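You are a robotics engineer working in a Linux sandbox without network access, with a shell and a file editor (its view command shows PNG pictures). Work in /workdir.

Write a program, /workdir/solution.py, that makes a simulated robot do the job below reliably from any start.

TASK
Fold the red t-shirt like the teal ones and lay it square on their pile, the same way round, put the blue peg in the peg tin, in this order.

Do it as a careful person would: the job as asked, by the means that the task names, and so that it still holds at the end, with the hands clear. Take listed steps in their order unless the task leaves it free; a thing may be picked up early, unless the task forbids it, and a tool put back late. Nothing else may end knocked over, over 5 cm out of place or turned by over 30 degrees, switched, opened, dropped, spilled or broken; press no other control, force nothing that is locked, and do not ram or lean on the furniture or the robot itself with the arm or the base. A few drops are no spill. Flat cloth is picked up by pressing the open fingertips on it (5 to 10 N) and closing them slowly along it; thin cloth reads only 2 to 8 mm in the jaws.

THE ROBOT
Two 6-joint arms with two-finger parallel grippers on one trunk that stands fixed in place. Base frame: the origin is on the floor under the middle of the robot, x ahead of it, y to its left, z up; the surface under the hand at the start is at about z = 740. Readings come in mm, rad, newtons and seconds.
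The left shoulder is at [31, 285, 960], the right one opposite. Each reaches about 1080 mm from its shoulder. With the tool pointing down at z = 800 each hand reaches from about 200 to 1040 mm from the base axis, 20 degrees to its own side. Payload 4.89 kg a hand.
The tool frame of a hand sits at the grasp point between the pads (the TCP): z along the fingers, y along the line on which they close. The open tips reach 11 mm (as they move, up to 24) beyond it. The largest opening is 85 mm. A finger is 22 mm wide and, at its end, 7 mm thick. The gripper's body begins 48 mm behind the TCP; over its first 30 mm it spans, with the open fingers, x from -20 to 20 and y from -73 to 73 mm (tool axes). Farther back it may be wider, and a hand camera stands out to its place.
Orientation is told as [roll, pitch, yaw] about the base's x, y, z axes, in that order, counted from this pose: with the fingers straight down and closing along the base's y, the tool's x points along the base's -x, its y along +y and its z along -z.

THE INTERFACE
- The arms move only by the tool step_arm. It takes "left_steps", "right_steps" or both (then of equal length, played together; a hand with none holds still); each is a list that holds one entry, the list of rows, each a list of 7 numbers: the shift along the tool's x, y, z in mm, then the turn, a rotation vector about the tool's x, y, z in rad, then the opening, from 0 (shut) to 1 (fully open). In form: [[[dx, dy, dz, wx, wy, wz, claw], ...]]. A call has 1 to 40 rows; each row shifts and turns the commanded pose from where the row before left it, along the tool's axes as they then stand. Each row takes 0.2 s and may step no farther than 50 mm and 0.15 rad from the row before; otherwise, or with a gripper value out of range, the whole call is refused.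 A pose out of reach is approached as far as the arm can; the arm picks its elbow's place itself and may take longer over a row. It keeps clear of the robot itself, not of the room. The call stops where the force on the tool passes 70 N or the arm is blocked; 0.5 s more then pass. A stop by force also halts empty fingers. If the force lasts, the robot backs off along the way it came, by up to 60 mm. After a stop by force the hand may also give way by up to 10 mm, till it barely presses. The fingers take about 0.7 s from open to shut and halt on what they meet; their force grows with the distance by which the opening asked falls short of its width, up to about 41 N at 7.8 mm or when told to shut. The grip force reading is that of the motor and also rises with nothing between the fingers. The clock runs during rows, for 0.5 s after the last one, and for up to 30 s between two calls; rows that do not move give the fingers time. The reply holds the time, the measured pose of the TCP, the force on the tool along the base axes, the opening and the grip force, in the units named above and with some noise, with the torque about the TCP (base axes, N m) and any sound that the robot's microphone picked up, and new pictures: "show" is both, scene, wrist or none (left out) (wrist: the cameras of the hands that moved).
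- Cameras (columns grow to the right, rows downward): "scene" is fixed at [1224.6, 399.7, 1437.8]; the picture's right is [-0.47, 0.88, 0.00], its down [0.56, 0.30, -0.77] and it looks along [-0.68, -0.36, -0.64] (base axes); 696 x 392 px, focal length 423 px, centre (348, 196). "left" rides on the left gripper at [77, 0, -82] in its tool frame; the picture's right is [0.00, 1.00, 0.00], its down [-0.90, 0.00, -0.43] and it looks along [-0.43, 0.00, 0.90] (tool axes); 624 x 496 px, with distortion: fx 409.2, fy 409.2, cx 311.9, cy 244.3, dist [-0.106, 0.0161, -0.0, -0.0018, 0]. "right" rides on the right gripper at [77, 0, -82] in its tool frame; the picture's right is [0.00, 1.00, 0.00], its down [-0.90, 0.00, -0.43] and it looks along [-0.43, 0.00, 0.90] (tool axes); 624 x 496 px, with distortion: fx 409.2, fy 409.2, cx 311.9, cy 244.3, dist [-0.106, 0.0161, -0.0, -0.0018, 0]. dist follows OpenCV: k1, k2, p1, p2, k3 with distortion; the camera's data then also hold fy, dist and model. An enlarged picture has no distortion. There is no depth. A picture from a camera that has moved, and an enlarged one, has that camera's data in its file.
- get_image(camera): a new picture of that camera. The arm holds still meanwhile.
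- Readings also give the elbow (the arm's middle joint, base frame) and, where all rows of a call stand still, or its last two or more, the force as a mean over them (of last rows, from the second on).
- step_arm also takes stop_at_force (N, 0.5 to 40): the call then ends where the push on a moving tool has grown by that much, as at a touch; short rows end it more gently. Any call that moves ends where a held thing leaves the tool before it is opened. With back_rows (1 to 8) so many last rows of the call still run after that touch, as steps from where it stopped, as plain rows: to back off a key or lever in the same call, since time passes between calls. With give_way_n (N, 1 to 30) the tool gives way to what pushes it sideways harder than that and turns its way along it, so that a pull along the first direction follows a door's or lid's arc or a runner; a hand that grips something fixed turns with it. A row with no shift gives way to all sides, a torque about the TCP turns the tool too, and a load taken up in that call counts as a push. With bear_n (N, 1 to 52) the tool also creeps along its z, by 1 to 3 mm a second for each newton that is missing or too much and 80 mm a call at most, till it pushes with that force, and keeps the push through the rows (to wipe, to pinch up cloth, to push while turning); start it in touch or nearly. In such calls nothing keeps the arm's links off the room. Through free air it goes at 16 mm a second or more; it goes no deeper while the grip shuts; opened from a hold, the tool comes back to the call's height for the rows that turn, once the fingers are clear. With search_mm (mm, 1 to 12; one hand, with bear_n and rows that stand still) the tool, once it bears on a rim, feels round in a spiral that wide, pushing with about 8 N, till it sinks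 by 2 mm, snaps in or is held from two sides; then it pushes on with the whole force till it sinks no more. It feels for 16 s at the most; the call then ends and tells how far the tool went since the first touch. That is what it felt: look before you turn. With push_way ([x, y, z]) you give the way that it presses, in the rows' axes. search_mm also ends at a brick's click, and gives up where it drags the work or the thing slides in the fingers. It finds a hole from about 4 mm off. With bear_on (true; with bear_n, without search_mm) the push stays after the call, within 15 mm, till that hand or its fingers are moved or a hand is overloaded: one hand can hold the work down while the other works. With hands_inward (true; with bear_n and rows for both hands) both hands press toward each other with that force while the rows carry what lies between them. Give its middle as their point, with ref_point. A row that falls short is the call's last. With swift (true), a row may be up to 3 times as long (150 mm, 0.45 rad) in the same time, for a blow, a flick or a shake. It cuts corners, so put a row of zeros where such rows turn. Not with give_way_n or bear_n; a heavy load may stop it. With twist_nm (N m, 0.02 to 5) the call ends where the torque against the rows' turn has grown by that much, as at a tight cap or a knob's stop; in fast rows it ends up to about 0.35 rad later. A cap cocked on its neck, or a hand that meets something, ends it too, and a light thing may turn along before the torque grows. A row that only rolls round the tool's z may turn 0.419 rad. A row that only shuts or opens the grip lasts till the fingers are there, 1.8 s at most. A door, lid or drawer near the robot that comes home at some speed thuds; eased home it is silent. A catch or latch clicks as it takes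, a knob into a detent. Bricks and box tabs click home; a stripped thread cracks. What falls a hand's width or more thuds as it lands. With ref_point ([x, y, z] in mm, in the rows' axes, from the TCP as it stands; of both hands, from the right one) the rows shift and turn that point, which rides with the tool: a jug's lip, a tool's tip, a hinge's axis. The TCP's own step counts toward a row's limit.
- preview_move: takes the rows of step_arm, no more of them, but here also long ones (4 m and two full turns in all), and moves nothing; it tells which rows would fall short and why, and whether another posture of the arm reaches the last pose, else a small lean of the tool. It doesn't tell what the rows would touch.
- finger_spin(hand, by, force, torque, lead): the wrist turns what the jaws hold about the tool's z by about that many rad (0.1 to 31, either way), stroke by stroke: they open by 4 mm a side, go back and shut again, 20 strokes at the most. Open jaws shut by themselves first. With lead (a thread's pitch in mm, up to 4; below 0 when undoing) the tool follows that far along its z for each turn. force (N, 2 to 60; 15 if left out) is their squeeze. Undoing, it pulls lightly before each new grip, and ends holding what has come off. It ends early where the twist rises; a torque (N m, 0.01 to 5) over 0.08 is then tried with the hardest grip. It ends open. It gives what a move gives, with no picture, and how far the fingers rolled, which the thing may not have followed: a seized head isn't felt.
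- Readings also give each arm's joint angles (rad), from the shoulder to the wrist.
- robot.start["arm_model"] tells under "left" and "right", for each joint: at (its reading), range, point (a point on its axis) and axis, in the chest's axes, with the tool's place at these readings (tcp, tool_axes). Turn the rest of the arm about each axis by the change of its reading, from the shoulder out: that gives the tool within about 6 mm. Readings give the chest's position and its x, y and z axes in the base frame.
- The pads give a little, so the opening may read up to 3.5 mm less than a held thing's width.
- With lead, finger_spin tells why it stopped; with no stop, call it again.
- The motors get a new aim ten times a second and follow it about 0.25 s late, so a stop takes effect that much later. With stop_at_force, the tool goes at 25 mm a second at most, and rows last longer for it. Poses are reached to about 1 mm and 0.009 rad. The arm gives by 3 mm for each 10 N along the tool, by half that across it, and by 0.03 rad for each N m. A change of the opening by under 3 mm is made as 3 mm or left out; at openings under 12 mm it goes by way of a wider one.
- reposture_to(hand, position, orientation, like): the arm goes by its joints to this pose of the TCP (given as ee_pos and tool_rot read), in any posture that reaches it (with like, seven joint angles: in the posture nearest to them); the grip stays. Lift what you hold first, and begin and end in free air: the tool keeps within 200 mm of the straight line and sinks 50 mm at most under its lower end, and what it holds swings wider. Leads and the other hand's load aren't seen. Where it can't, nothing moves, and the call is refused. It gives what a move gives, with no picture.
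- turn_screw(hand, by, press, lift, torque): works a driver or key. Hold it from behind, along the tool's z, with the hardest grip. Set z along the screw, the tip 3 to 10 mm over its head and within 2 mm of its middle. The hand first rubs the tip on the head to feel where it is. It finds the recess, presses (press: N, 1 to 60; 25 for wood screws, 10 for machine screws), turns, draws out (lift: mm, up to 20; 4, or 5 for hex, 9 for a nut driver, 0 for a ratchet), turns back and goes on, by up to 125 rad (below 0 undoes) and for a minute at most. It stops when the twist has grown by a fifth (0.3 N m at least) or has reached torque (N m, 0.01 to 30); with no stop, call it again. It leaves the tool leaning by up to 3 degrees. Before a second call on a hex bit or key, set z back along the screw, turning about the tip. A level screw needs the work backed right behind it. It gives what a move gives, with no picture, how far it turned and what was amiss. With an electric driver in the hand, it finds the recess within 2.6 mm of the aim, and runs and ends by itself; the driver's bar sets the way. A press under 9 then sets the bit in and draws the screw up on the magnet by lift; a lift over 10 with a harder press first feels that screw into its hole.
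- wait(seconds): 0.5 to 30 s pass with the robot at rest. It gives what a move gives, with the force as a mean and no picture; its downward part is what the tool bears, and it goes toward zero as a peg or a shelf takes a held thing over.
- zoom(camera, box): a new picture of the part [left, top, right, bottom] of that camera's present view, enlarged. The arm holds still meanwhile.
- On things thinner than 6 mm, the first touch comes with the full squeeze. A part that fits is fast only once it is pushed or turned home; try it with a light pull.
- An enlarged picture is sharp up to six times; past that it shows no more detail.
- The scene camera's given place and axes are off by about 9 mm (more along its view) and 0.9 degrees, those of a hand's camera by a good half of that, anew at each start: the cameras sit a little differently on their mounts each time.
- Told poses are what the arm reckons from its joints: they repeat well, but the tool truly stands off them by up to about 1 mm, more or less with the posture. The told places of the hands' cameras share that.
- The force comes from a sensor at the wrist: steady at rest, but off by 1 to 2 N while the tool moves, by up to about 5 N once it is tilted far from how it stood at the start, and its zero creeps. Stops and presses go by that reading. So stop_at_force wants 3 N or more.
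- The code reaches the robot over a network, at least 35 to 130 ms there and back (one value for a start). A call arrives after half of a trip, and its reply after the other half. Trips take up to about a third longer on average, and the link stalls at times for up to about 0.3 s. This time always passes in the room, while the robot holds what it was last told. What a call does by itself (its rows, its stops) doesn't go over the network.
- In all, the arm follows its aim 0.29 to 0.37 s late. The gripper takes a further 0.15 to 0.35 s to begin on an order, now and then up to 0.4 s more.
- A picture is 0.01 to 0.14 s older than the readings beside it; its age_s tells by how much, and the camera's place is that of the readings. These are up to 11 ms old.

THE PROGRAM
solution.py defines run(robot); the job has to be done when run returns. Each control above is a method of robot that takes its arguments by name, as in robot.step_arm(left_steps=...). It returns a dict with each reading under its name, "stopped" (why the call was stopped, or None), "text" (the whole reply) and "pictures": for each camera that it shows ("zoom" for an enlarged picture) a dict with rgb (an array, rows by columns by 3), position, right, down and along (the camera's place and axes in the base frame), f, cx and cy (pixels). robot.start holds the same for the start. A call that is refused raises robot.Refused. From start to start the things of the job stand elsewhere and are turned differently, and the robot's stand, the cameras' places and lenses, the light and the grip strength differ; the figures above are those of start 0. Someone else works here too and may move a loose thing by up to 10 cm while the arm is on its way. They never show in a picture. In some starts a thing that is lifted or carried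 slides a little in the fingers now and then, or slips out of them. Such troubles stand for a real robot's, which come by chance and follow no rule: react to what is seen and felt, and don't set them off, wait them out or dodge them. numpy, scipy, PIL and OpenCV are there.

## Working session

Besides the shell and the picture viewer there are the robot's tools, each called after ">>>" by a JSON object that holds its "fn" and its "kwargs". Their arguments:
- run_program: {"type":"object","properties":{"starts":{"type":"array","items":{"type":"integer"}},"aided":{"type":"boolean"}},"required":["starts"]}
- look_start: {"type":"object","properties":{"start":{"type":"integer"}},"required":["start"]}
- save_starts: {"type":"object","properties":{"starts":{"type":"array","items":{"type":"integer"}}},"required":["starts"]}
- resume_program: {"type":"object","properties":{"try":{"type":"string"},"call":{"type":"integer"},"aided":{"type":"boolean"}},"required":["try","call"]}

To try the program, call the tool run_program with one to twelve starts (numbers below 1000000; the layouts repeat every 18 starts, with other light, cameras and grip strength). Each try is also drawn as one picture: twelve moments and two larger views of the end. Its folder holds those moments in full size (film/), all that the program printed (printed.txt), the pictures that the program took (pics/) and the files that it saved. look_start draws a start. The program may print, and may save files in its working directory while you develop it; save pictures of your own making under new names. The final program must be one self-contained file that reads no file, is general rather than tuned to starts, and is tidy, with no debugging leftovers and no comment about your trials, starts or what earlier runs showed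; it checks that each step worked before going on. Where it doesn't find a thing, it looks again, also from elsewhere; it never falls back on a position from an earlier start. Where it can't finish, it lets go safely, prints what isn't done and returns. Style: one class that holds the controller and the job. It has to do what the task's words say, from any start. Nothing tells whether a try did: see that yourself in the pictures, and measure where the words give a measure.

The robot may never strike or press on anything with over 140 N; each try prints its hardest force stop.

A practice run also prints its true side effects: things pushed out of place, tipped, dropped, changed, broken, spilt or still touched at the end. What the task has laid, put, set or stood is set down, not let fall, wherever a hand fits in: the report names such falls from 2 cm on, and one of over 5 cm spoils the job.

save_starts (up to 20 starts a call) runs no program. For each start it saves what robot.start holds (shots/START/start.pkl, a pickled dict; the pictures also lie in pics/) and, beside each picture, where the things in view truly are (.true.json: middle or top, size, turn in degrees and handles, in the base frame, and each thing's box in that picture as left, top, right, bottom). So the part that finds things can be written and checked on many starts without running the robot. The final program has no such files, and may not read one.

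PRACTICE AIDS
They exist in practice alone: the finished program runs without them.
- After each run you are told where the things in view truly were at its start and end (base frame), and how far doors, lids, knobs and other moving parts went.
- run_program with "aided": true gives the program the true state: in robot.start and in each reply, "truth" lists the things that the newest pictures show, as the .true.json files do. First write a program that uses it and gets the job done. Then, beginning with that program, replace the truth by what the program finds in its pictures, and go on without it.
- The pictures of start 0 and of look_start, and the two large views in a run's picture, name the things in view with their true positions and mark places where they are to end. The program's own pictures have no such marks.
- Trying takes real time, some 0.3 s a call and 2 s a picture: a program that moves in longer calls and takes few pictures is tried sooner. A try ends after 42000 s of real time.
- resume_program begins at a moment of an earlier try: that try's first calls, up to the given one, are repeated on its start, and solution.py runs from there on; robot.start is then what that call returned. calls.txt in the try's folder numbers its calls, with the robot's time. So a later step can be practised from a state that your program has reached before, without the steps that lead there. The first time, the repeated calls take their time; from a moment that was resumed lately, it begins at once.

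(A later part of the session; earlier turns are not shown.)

>>> {"fn": "run_program", "kwargs": {"starts": [0,7,16,13,8,9,6,1,10,4,12,5], "aided": true}}

```text
start 0: the program ran to its end; ended at 187 s after 116 calls; force stops 0; side effects: none; picture: runs/008_start0/film.png
truly, at the start (base frame, mm): red t-shirt middle [842.0, 307.0, 778.0], its own corners (two of the hem, then the upper outer ends) [[819.0, 238.0, 741.0], [829.0, 311.0, 741.0], [948.0, 328.0, 741.0], [746.0, 287.0, 741.0]], the middle of its top edge [876.0, 380.0, 747.0], 19% lying open; blue peg middle [483.0, -414.0, 758.0], turned 110.0 degrees; linen tin top [617.0, -414.0, 754.0], turned 100.0 degrees; peg tin middle [617.0, -414.0, 764.0], turned 100.0 degrees; folded teal t-shirt middle [533.0, -210.0, 781.0], turned -83.0 degrees; linen board middle [539.0, -280.0, 745.0], turned -84.0 degrees; folded teal t-shirt middle [535.0, -214.0, 760.0], turned -86.0 degrees
truly, at the end (base frame, mm): red t-shirt middle [529.0, -211.0, 807.0], its own corners (two of the hem, then the upper outer ends) [[604.0, -127.0, 801.0], [588.0, -284.0, 801.0], [598.0, -251.0, 793.0], [561.0, -209.0, 822.0]], the middle of its top edge [637.0, -172.0, 793.0], 31% lying open; blue peg middle [483.0, -414.0, 758.0], turned 110.0 degrees; linen tin top [617.0, -414.0, 754.0], turned 100.0 degrees; folded teal t-shirt middle [533.0, -210.0, 781.0], turned -83.0 degrees; folded teal t-shirt middle [535.0, -214.0, 760.0], turned -86.0 degrees; linen board middle [539.0, -280.0, 745.0], turned -84.0 degrees; peg tin middle [617.0, -414.0, 764.0], turned 100.0 degrees
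ok

start 7: the program ran to its end; ended at 162 s after 102 calls; force stops 0; side effects: none; picture: runs/008_start7/film.png
truly, at the start (base frame, mm): red t-shirt middle [743.0, 320.0, 778.0], its own corners (two of the hem, then the upper outer ends) [[757.0, 248.0, 741.0], [730.0, 317.0, 741.0], [826.0, 389.0, 741.0], [669.0, 256.0, 741.0]], the middle of its top edge [738.0, 399.0, 747.0], 19% lying open; blue peg middle [372.0, -373.0, 758.0], turned -101.0 degrees; linen tin top [462.0, -441.0, 753.0], turned -103.0 degrees; peg tin middle [462.0, -443.0, 763.0], turned -103.0 degrees; folded teal t-shirt middle [428.0, -181.0, 781.0], turned -91.0 degrees; linen board middle [425.0, -251.0, 745.0], turned -92.0 degrees; folded teal t-shirt middle [427.0, -191.0, 760.0], turned -93.0 degrees
truly, at the end (base frame, mm): red t-shirt middle [474.0, 186.0, 753.0], its own corners (two of the hem, then the upper outer ends) [[369.0, 185.0, 745.0], [380.0, 156.0, 746.0], [497.0, 201.0, 757.0], [511.0, 173.0, 745.0]], the middle of its top edge [369.0, 193.0, 742.0], 29% lying open; blue peg middle [372.0, -373.0, 758.0], turned -101.0 degrees; linen tin top [462.0, -441.0, 753.0], turned -103.0 degrees; folded teal t-shirt middle [428.0, -181.0, 781.0], turned -91.0 degrees; folded teal t-shirt middle [427.0, -191.0, 760.0], turned -93.0 degrees; linen board middle [425.0, -251.0, 745.0], turned -92.0 degrees
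FAIL end an arm fell short of its aim

start 16: the program ran to its end; ended at 176 s after 104 calls; force stops 0; side effects: none; picture: runs/008_start16/film.png
truly, at the start (base frame, mm): red t-shirt middle [873.0, 470.0, 778.0], its own corners (two of the hem, then the upper outer ends) [[887.0, 398.0, 741.0], [860.0, 467.0, 741.0], [956.0, 539.0, 741.0], [799.0, 406.0, 741.0]], the middle of its top edge [868.0, 550.0, 747.0], 19% lying open; blue peg middle [525.0, -181.0, 758.0], turned 150.0 degrees; linen tin top [704.0, -252.0, 754.0], turned 63.0 degrees; folded teal t-shirt middle [663.0, -12.0, 781.0], turned -94.0 degrees; folded teal t-shirt middle [661.0, -25.0, 760.0], turned -97.0 degrees; linen board middle [655.0, -82.0, 745.0], turned -95.0 degrees; peg tin middle [704.0, -252.0, 764.0], turned 63.0 degrees
truly, at the end (base frame, mm): red t-shirt middle [654.0, -30.0, 802.0], its own corners (two of the hem, then the upper outer ends) [[710.0, 105.0, 781.0], [695.0, -125.0, 752.0], [680.0, -30.0, 807.0], [706.0, -75.0, 804.0]], the middle of its top edge [776.0, -54.0, 791.0], 34% lying open; blue peg middle [525.0, -181.0, 758.0], turned 150.0 degrees; linen tin top [704.0, -252.0, 754.0], turned 63.0 degrees
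ok

start 13: the program ran to its end; ended at 178 s after 100 calls; force stops 0; side effects: child tee is still touched; picture: runs/008_start13/film.png
truly, at the start (base frame, mm): red t-shirt middle [757.0, 315.0, 778.0], its own corners (two of the hem, then the upper outer ends) [[786.0, 247.0, 741.0], [745.0, 309.0, 741.0], [823.0, 400.0, 741.0], [698.0, 237.0, 741.0]], the middle of its top edge [735.0, 392.0, 747.0], 19% lying open; blue peg middle [424.0, -362.0, 758.0], turned -18.0 degrees; linen tin top [555.0, -368.0, 754.0], turned -84.0 degrees; folded teal t-shirt middle [455.0, -186.0, 781.0], turned -82.0 degrees; folded teal t-shirt middle [457.0, -189.0, 760.0], turned -85.0 degrees; linen board middle [462.0, -255.0, 745.0], turned -84.0 degrees; peg tin middle [555.0, -368.0, 764.0], turned -84.0 degrees
truly, at the end (base frame, mm): red t-shirt middle [662.0, 189.0, 756.0], its own corners (two of the hem, then the upper outer ends) [[760.0, 223.0, 762.0], [771.0, 177.0, 758.0], [616.0, 186.0, 751.0], [643.0, 159.0, 761.0]], the middle of its top edge [716.0, 160.0, 763.0], 28% lying open; blue peg middle [424.0, -362.0, 758.0], turned -18.0 degrees; linen tin top [555.0, -368.0, 754.0], turned -84.0 degrees; folded teal t-shirt middle [455.0, -186.0, 781.0], turned -82.0 degrees
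FAIL end the left hand holds no cloth

start 8: the program ran to its end; ended at 160 s after 104 calls; force stops 0; side effects: child tee is still touched; picture: runs/008_start8/film.png
truly, at the start (base frame, mm): red t-shirt middle [767.0, 304.0, 778.0], its own corners (two of the hem, then the upper outer ends) [[777.0, 231.0, 741.0], [754.0, 302.0, 741.0], [855.0, 367.0, 741.0], [689.0, 245.0, 741.0]], the middle of its top edge [768.0, 384.0, 747.0], 19% lying open; blue peg middle [411.0, -429.0, 757.0], turned 109.0 degrees; linen tin top [548.0, -386.0, 754.0], turned -25.0 degrees; peg tin middle [548.0, -386.0, 764.0], turned -25.0 degrees; folded teal t-shirt middle [464.0, -168.0, 781.0], turned -85.0 degrees; linen board middle [468.0, -238.0, 745.0], turned -86.0 degrees; folded teal t-shirt middle [466.0, -174.0, 760.0], turned -87.0 degrees
truly, at the end (base frame, mm): red t-shirt middle [474.0, 201.0, 755.0], its own corners (two of the hem, then the upper outer ends) [[389.0, 209.0, 771.0], [402.0, 189.0, 749.0], [469.0, 213.0, 763.0], [477.0, 158.0, 748.0]], the middle of its top edge [365.0, 232.0, 742.0], 28% lying open; blue peg middle [411.0, -429.0, 757.0], turned 109.0 degrees; linen tin top [548.0, -386.0, 754.0], turned -25.0 degrees; folded teal t-shirt middle [464.0, -168.0, 781.0], turned -85.0 degrees; folded teal t-shirt middle [466.0, -174.0, 760.0], turned -87.0 degrees; linen board middle [468.0, -238.0, 745.0], turned -86.0 degrees
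FAIL end an arm fell short of its aim

start 9: the program ran to its end; ended at 135 s after 88 calls; force stops 0; side effects: child tee is still touched; picture: runs/008_start9/film.png
truly, at the start (base frame, mm): red t-shirt middle [776.0, 338.0, 778.0], its own corners (two of the hem, then the upper outer ends) [[755.0, 268.0, 741.0], [763.0, 342.0, 741.0], [881.0, 362.0, 741.0], [681.0, 316.0, 741.0]], the middle of its top edge [808.0, 412.0, 747.0], 19% lying open; blue peg middle [406.0, -308.0, 758.0], turned 151.0 degrees; linen tin top [571.0, -403.0, 754.0], turned 179.0 degrees; folded teal t-shirt middle [522.0, -155.0, 781.0], turned -92.0 degrees; folded teal t-shirt middle [520.0, -166.0, 760.0], turned -95.0 degrees; linen board middle [517.0, -225.0, 745.0], turned -93.0 degrees; peg tin middle [571.0, -403.0, 764.0], turned 179.0 degrees
truly, at the end (base frame, mm): red t-shirt middle [479.0, 245.0, 758.0], its own corners (two of the hem, then the upper outer ends) [[465.0, 421.0, 748.0], [436.0, 203.0, 776.0], [465.0, 215.0, 769.0], [449.0, 181.0, 754.0]], the middle of its top edge [362.0, 233.0, 742.0], 31% lying open; blue peg middle [406.0, -308.0, 758.0], turned 151.0 degrees; linen tin top [571.0, -403.0, 754.0], turned 179.0 degrees; folded teal t-shirt middle [522.0, -155.0, 781.0], turned -92.0 degrees; folded teal t-shirt middle [520.0, -166.0, 760.0], turned -95.0 degrees
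FAIL end an arm fell short of its aim

start 6: the program ran to its end; ended at 183 s after 118 calls; force stops 0; side effects: none; picture: runs/008_start6/film.png
truly, at the start (base frame, mm): red t-shirt middle [651.0, 518.0, 778.0], its own corners (two of the hem, then the upper outer ends) [[669.0, 446.0, 741.0], [639.0, 514.0, 741.0], [731.0, 591.0, 741.0], [580.0, 450.0, 741.0]], the middle of its top edge [642.0, 597.0, 747.0], 18% lying open; blue peg middle [451.0, -310.0, 748.0], turned 177.0 degrees; linen tin top [543.0, -167.0, 754.0], turned -92.0 degrees; folded teal t-shirt middle [470.0, 27.0, 781.0], turned -90.0 degrees; peg tin middle [543.0, -167.0, 764.0], turned -92.0 degrees; folded teal t-shirt middle [468.0, 18.0, 760.0], turned -93.0 degrees; linen board middle [467.0, -43.0, 745.0], turned -92.0 degrees
truly, at the end (base frame, mm): red t-shirt middle [468.0, 23.0, 805.0], its own corners (two of the hem, then the upper outer ends) [[573.0, 40.0, 812.0], [581.0, -6.0, 815.0], [446.0, 18.0, 800.0], [499.0, 13.0, 797.0]], the middle of its top edge [566.0, 30.0, 818.0], 29% lying open; blue peg middle [451.0, -310.0, 748.0], turned 177.0 degrees; linen tin top [543.0, -167.0, 754.0], turned -92.0 degrees; folded teal t-shirt middle [470.0, 27.0, 781.0], turned -90.0 degrees; folded teal t-shirt middle [468.0, 18.0, 760.0], turned -93.0 degrees; linen board middle [467.0, -43.0, 745.0], turned -92.0 degrees; peg tin middle [543.0, -167.0, 764.0], turned -92.0 degrees
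ok

start 1: the program ran to its end; ended at 68 s after 46 calls; force stops 0; side effects: child tee is still touched; picture: runs/008_start1/film.png
truly, at the start (base frame, mm): red t-shirt middle [843.0, 62.0, 778.0], its own corners (two of the hem, then the upper outer ends) [[847.0, -11.0, 741.0], [830.0, 62.0, 741.0], [936.0, 119.0, 741.0], [761.0, 10.0, 741.0]], the middle of its top edge [850.0, 142.0, 747.0], 19% lying open; blue peg middle [524.0, -719.0, 748.0], turned -11.0 degrees; linen tin top [645.0, -687.0, 754.0], turned 40.0 degrees
truly, at the end (base frame, mm): red t-shirt middle [778.0, -346.0, 926.0], its own corners (two of the hem, then the upper outer ends) [[805.0, -469.0, 742.0], [816.0, -412.0, 887.0], [774.0, -311.0, 1166.0], [831.0, -298.0, 741.0]], the middle of its top edge [747.0, -349.0, 944.0], 14% lying open; blue peg middle [524.0, -719.0, 748.0], turned -11.0 degrees; linen tin top [645.0, -687.0, 754.0], turned 40.0 degrees
FAIL mid the left hand holds no cloth

start 10: the program ran to its end; ended at 154 s after 100 calls; force stops 0; side effects: child tee is still touched; picture: runs/008_start10/film.png
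truly, at the start (base frame, mm): red t-shirt middle [779.0, 367.0, 778.0], its own corners (two of the hem, then the upper outer ends) [[787.0, 295.0, 741.0], [766.0, 366.0, 741.0], [868.0, 429.0, 741.0], [700.0, 311.0, 741.0]], the middle of its top edge [782.0, 448.0, 747.0], 18% lying open; blue peg middle [460.0, -380.0, 748.0], turned 177.0 degrees; linen tin top [608.0, -333.0, 754.0], turned -98.0 degrees; folded teal t-shirt middle [557.0, -132.0, 781.0], turned -97.0 degrees; folded teal t-shirt middle [554.0, -146.0, 760.0], turned -99.0 degrees; peg tin middle [608.0, -333.0, 764.0], turned -98.0 degrees; linen board middle [546.0, -201.0, 745.0], turned -98.0 degrees
truly, at the end (base frame, mm): red t-shirt middle [485.0, 259.0, 754.0], its own corners (two of the hem, then the upper outer ends) [[408.0, 280.0, 762.0], [388.0, 258.0, 769.0], [491.0, 271.0, 756.0], [484.0, 236.0, 749.0]], the middle of its top edge [369.0, 276.0, 742.0], 30% lying open; blue peg middle [460.0, -380.0, 748.0], turned 177.0 degrees; linen tin top [608.0, -333.0, 754.0], turned -98.0 degrees; folded teal t-shirt middle [557.0, -132.0, 781.0], turned -97.0 degrees; folded teal t-shirt middle [554.0, -146.0, 760.0], turned -99.0 degrees; linen board middle [546.0, -201.0, 745.0], turned -98.0 degrees
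FAIL end an arm fell short of its aim

start 4: the program ran to its end; ended at 167 s after 102 calls; force stops 0; side effects: none; picture: runs/008_start4/film.png
truly, at the start (base frame, mm): red t-shirt middle [716.0, 388.0, 778.0], its own corners (two of the hem, then the upper outer ends) [[732.0, 316.0, 741.0], [703.0, 384.0, 741.0], [798.0, 459.0, 741.0], [644.0, 322.0, 741.0]], the middle of its top edge [710.0, 467.0, 747.0], 18% lying open; blue peg middle [452.0, -405.0, 748.0], turned -141.0 degrees; linen tin top [344.0, -330.0, 754.0], turned 32.0 degrees; folded teal t-shirt middle [452.0, -105.0, 781.0], turned -86.0 degrees; linen board middle [454.0, -175.0, 745.0], turned -88.0 degrees; folded teal t-shirt middle [454.0, -112.0, 760.0], turned -89.0 degrees; peg tin middle [344.0, -330.0, 764.0], turned 32.0 degrees
truly, at the end (base frame, mm): red t-shirt middle [443.0, -118.0, 802.0], its own corners (two of the hem, then the upper outer ends) [[563.0, -31.0, 792.0], [548.0, -186.0, 793.0], [456.0, -108.0, 796.0], [448.0, -153.0, 808.0]], the middle of its top edge [527.0, -98.0, 806.0], 31% lying open; blue peg middle [452.0, -405.0, 748.0], turned -141.0 degrees; linen tin top [344.0, -330.0, 754.0], turned 32.0 degrees
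ok

start 12: the program ran to its end; ended at 116 s after 77 calls; force stops 0; side effects: child tee is still touched; picture: runs/008_start12/film.png
truly, at the start (base frame, mm): red t-shirt middle [752.0, 435.0, 778.0], its own corners (two of the hem, then the upper outer ends) [[765.0, 362.0, 741.0], [739.0, 432.0, 741.0], [836.0, 503.0, 741.0], [677.0, 372.0, 741.0]], the middle of its top edge [748.0, 514.0, 747.0], 19% lying open; blue peg middle [378.0, -349.0, 758.0], turned 104.0 degrees; linen tin top [534.0, -312.0, 754.0], turned -94.0 degrees; folded teal t-shirt middle [468.0, -115.0, 781.0], turned -92.0 degrees; folded teal t-shirt middle [466.0, -126.0, 760.0], turned -95.0 degrees; linen board middle [462.0, -185.0, 745.0], turned -94.0 degrees; peg tin middle [534.0, -312.0, 764.0], turned -94.0 degrees
truly, at the end (base frame, mm): red t-shirt middle [578.0, 262.0, 747.0], its own corners (two of the hem, then the upper outer ends) [[787.0, 288.0, 755.0], [783.0, 248.0, 745.0], [507.0, 41.0, 745.0], [501.0, 480.0, 747.0]], the middle of its top edge [379.0, 260.0, 742.0], 71% lying open; blue peg middle [378.0, -349.0, 758.0], turned 104.0 degrees; linen tin top [534.0, -312.0, 754.0], turned -94.0 degrees; peg tin middle [534.0, -312.0, 764.0], turned -94.0 degrees; linen board middle [462.0, -185.0, 745.0], turned -94.0 degrees; folded teal t-shirt middle [468.0, -115.0, 781.0], turned -92.0 degrees; folded teal t-shirt middle [466.0, -126.0, 760.0], turned -95.0 degrees
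FAIL side the left hand holds no cloth

start 5: the program ran to its end; ended at 157 s after 100 calls; force stops 0; side effects: child tee is still touched; picture: runs/008_start5/film.png
truly, at the start (base frame, mm): red t-shirt middle [706.0, 485.0, 778.0], its own corners (two of the hem, then the upper outer ends) [[688.0, 414.0, 741.0], [693.0, 488.0, 741.0], [810.0, 513.0, 741.0], [612.0, 459.0, 741.0]], the middle of its top edge [735.0, 560.0, 747.0], 18% lying open; blue peg middle [427.0, -268.0, 758.0], turned 51.0 degrees; linen tin top [578.0, -292.0, 754.0], turned -8.0 degrees; folded teal t-shirt middle [522.0, -65.0, 781.0], turned -87.0 degrees; folded teal t-shirt middle [522.0, -72.0, 760.0], turned -90.0 degrees; linen board middle [522.0, -135.0, 745.0], turned -89.0 degrees; peg tin middle [578.0, -292.0, 764.0], turned -8.0 degrees
truly, at the end (base frame, mm): red t-shirt middle [515.0, 315.0, 755.0], its own corners (two of the hem, then the upper outer ends) [[438.0, 374.0, 781.0], [478.0, 243.0, 750.0], [493.0, 331.0, 761.0], [505.0, 282.0, 751.0]], the middle of its top edge [394.0, 318.0, 744.0], 29% lying open; blue peg middle [427.0, -268.0, 758.0], turned 51.0 degrees; linen tin top [578.0, -292.0, 754.0], turned -8.0 degrees; folded teal t-shirt middle [522.0, -65.0, 781.0], turned -87.0 degrees; folded teal t-shirt middle [522.0, -72.0, 760.0], turned -90.0 degrees; linen board middle [522.0, -135.0, 745.0], turned -89.0 degrees
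FAIL end an arm fell short of its aim
```

```bash
cd /workdir; ls runs | tail -15; for k in 0 7 16 13 8 9 6 1 10 4 12 5; do echo "== $k"; grep RES runs/008_start$k/log.txt | cut -c1-260; done
```

```text
007_start7
007_start8
007_start9
008_start0
008_start1
008_start10
008_start12
008_start13
008_start16
008_start4
008_start5
008_start6
008_start7
008_start8
008_start9
== 0
RES 0 (330, 22, 'HS', 0, 0.55, 0, 'bf', 0.7)
RES pile [ 532.  -210.8] 6.9 [221. 187.] 51.7 place (array([394.1449364 , 171.76551827]), np.float64(0.0)) {'near': np.float64(369.1449364019906), 'left': np.float64(456.7655182684237), 'right': np.float64(-767.3544676552928)}
RES tips [734. 281.] [943. 335.]
RES tips [716. -85.] [845. 278.]
RES C [353. -46.] -0.233 158 2.0 101064
RES flat [ 11. -19.] 0.046 425 159 1.1 135218
RES strip 441 221
RES half [  -6. -111.] [216. 118.]
RES done [-102. -116.] [119. 115.] [110.  93.]
== 7
RES 7 (300, 16, 'HS', 1, 0.55, 0, 'bc', 0.7)
RES pile [ 426.5 -181.8] -0.3 [222. 187.] 50.8 place (array([344.71564315, 204.27876946]), np.float64(0.0)) {'near': np.float64(269.7156431513681), 'left': np.float64(459.27876945746044), 'right': np.float64(-768.8012900930734)}
RES tips [663. 245.] [820. 392.]
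RES tips [ 649. -120.] [816. 263.]
RES C [353. -22.] 0.02 160 1.1 102812
RES flat [ -4. -14.] 0.004 441 161 1.0 146774
RES strip 443 222
== 16
RES 16 (270, 22, 'S', 0, 0.55, 25, 'bf', 0.4)
RES pile [662.  -12.4] -3.8 [223. 188.] 51.6 place (array([454.93903765, 379.16944329]), np.float64(-0.15)) {'near': np.float64(419.93903765181943), 'left': np.float64(609.1694432913977), 'right': np.float64(-620.6157380099235)}
RES tips [792. 395.] [949. 544.]
RES tips [849.  28.] [933. 437.]
RES C [363.  -7.] -0.057 160 1.3 105036
RES flat [ 6. -6.] 0.017 427 161 1.0 142808
RES strip 418 316
RES half [  -7. -153.] [228. 147.]
RES done [-118. -136.] [124. 123.] [112.  94.]
== 13
RES 13 (300, 22, 'HS', 0, 0.0, 0, 'df', 0.4)
RES pile [ 453.4 -187.8] 8.0 [221. 186.] 50.6 place (array([334.70631962, 194.74397722]), np.float64(0.0)) {'near': np.float64(269.7063196183732), 'left': np.float64(459.7439772212023), 'right': np.float64(-768.5572378700406)}
RES tips [693. 224.] [817. 404.]
RES tips [ 669. -142.] [851. 242.]
RES C [386. -20.] 0.001 163 1.2 110519
RES flat [-8. -8.] 0.03 444 161 0.9 148293
RES strip 446 221
== 8
RES 8 (270, 16, 'HS', 0, 0.55, 0, 'bf', 0.4)
RES pile [ 462.  -170.3] 5.8 [221. 185.] 51.2 place (array([345.06394315, 219.88221874]), np.float64(-0.1)) {'near': np.float64(270.0639431489341), 'left': np.float64(459.8822187357769), 'right': np.float64(-769.402482791303)}
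RES tips [680. 235.] [849. 373.]
RES tips [ 665. -135.] [823. 238.]
RES C [346. -51.] -0.285 158 1.4 99998
RES flat [ 7. -4.] 0.019 424 161 0.7 142970
RES strip 450 223
== 9
RES 9 (330, 22, 'S', 0, 0.55, 40, 'bc', 0.7)
RES pile [ 520.3 -155.6] -1.7 [222. 187.] 51.1 place (array([355.21495105, 228.98352418]), np.float64(0.0)) {'near': np.float64(320.2149510502404), 'left': np.float64(508.9835241791985), 'right': np.float64(-719.2609157482398)}
RES tips [670. 309.] [878. 369.]
RES tips [725. -57.] [780. 321.]
RES C [359. -45.] -0.201 160 1.5 103146
RES flat [ 2. -1.] 0.011 426 160 0.8 142564
RES strip 418 297
== 6
RES 6 (300, 22, 'HS', 1, 0.55, 0, 'df', 0.7)
RES pile [469.   27.2] -0.1 [221. 186.] 51.1 place (array([354.58860392, 430.61664924]), np.float64(-0.2)) {'near': np.float64(269.5886039223229), 'left': np.float64(660.6166492437216), 'right': np.float64(-569.109596046429)}
RES tips [575. 440.] [725. 594.]
RES tips [668.  85.] [697. 486.]
RES C [364. -41.] -0.212 160 1.7 106900
RES flat [ 4. -1.] -0.009 433 163 1.0 147648
RES strip 440 215
RES half [ 223. -115.] [445. 113.]
RES done [ -99. -123.] [123. 112.] [110.  93.]
== 1
RES 1 (300, 22, 'S', 0, 0.0, 25, 'bf', 0.7)
RES pile [ 630.9 -462.4] -2.0 [220. 186.] 52.3 place (array([445.13339362, -46.55126893]), np.float64(0.0)) {'near': np.float64(420.133393619984), 'left': np.float64(208.44873107492407), 'right': np.float64(-1019.7965265948644)}
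RES tips [752.   0.] [931. 124.]
RES tips [ 495. -268.] [897. -83.]
== 10
RES 10 (270, 22, 'HS', 1, 0.55, 0, 'bc', 0.4)
RES pile [ 554.9 -133.2] -6.2 [223. 188.] 50.6 place (array([353.79079021, 269.64813926]), np.float64(-0.15)) {'near': np.float64(318.7907902068915), 'left': np.float64(509.64813926102846), 'right': np.float64(-719.9755994442679)}
RES tips [691. 301.] [862. 436.]
RES tips [747. -68.] [819. 328.]
RES C [379. -29.] -0.18 161 1.3 111128
RES flat [-5. 10.] -0.011 438 162 0.8 147100
RES strip 444 230
== 4
RES 4 (300, 22, 'S', 0, 0.55, 10, 'df', 0.4)
RES pile [ 450.7 -107.8] 4.2 [220. 186.] 51.3 place (array([356.39864994, 288.27626623]), np.float64(-0.15)) {'left': np.float64(558.2762662287444), 'near': np.float64(271.39864993511975), 'right': np.float64(-669.0941908503954)}
RES tips [637. 312.] [793. 462.]
RES tips [650. -57.] [784. 342.]
RES C [362. -23.] -0.005 161 1.2 102280
RES flat [ 3. -5.] 0.003 430 162 0.9 145572
RES strip 432 289
RES half [ 216. -142.] [447. 147.]
RES done [-106. -118.] [117. 105.] [110.  93.]
== 12
RES 12 (330, 16, 'HS', 1, 0.0, 0, 'bf', 0.7)
RES pile [ 465.8 -117.4] -1.4 [221. 187.] 50.9 place (array([365.31439277, 264.37800201]), np.float64(0.0)) {'near': np.float64(270.31439277254236), 'left': np.float64(559.3780020050959), 'right': np.float64(-669.0666510507813)}
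RES tips [670. 359.] [832. 506.]
RES tips [649. -10.] [812. 367.]
RES C [366. -46.] -0.05 165 1.1 105780
RES flat [ -1. -14.] 0.054 434 160 1.9 146819
== 5
RES 5 (300, 28, 'HS', 0, 0.55, 15, 'bc', 0.7)
RES pile [520.7 -66.4] 3.2 [221. 186.] 51.7 place (array([374.22836622, 312.66145984]), np.float64(0.0)) {'near': np.float64(319.2283662174464), 'left': np.float64(607.6614598378868), 'right': np.float64(-620.1503318542376)}
RES tips [601. 452.] [806. 518.]
RES tips [546. 104.] [729. 453.]
RES C [336. -29.] -0.201 158 1.7 98744
RES flat [16. -1.] 0.016 417 161 1.0 142085
RES strip 433 215
```

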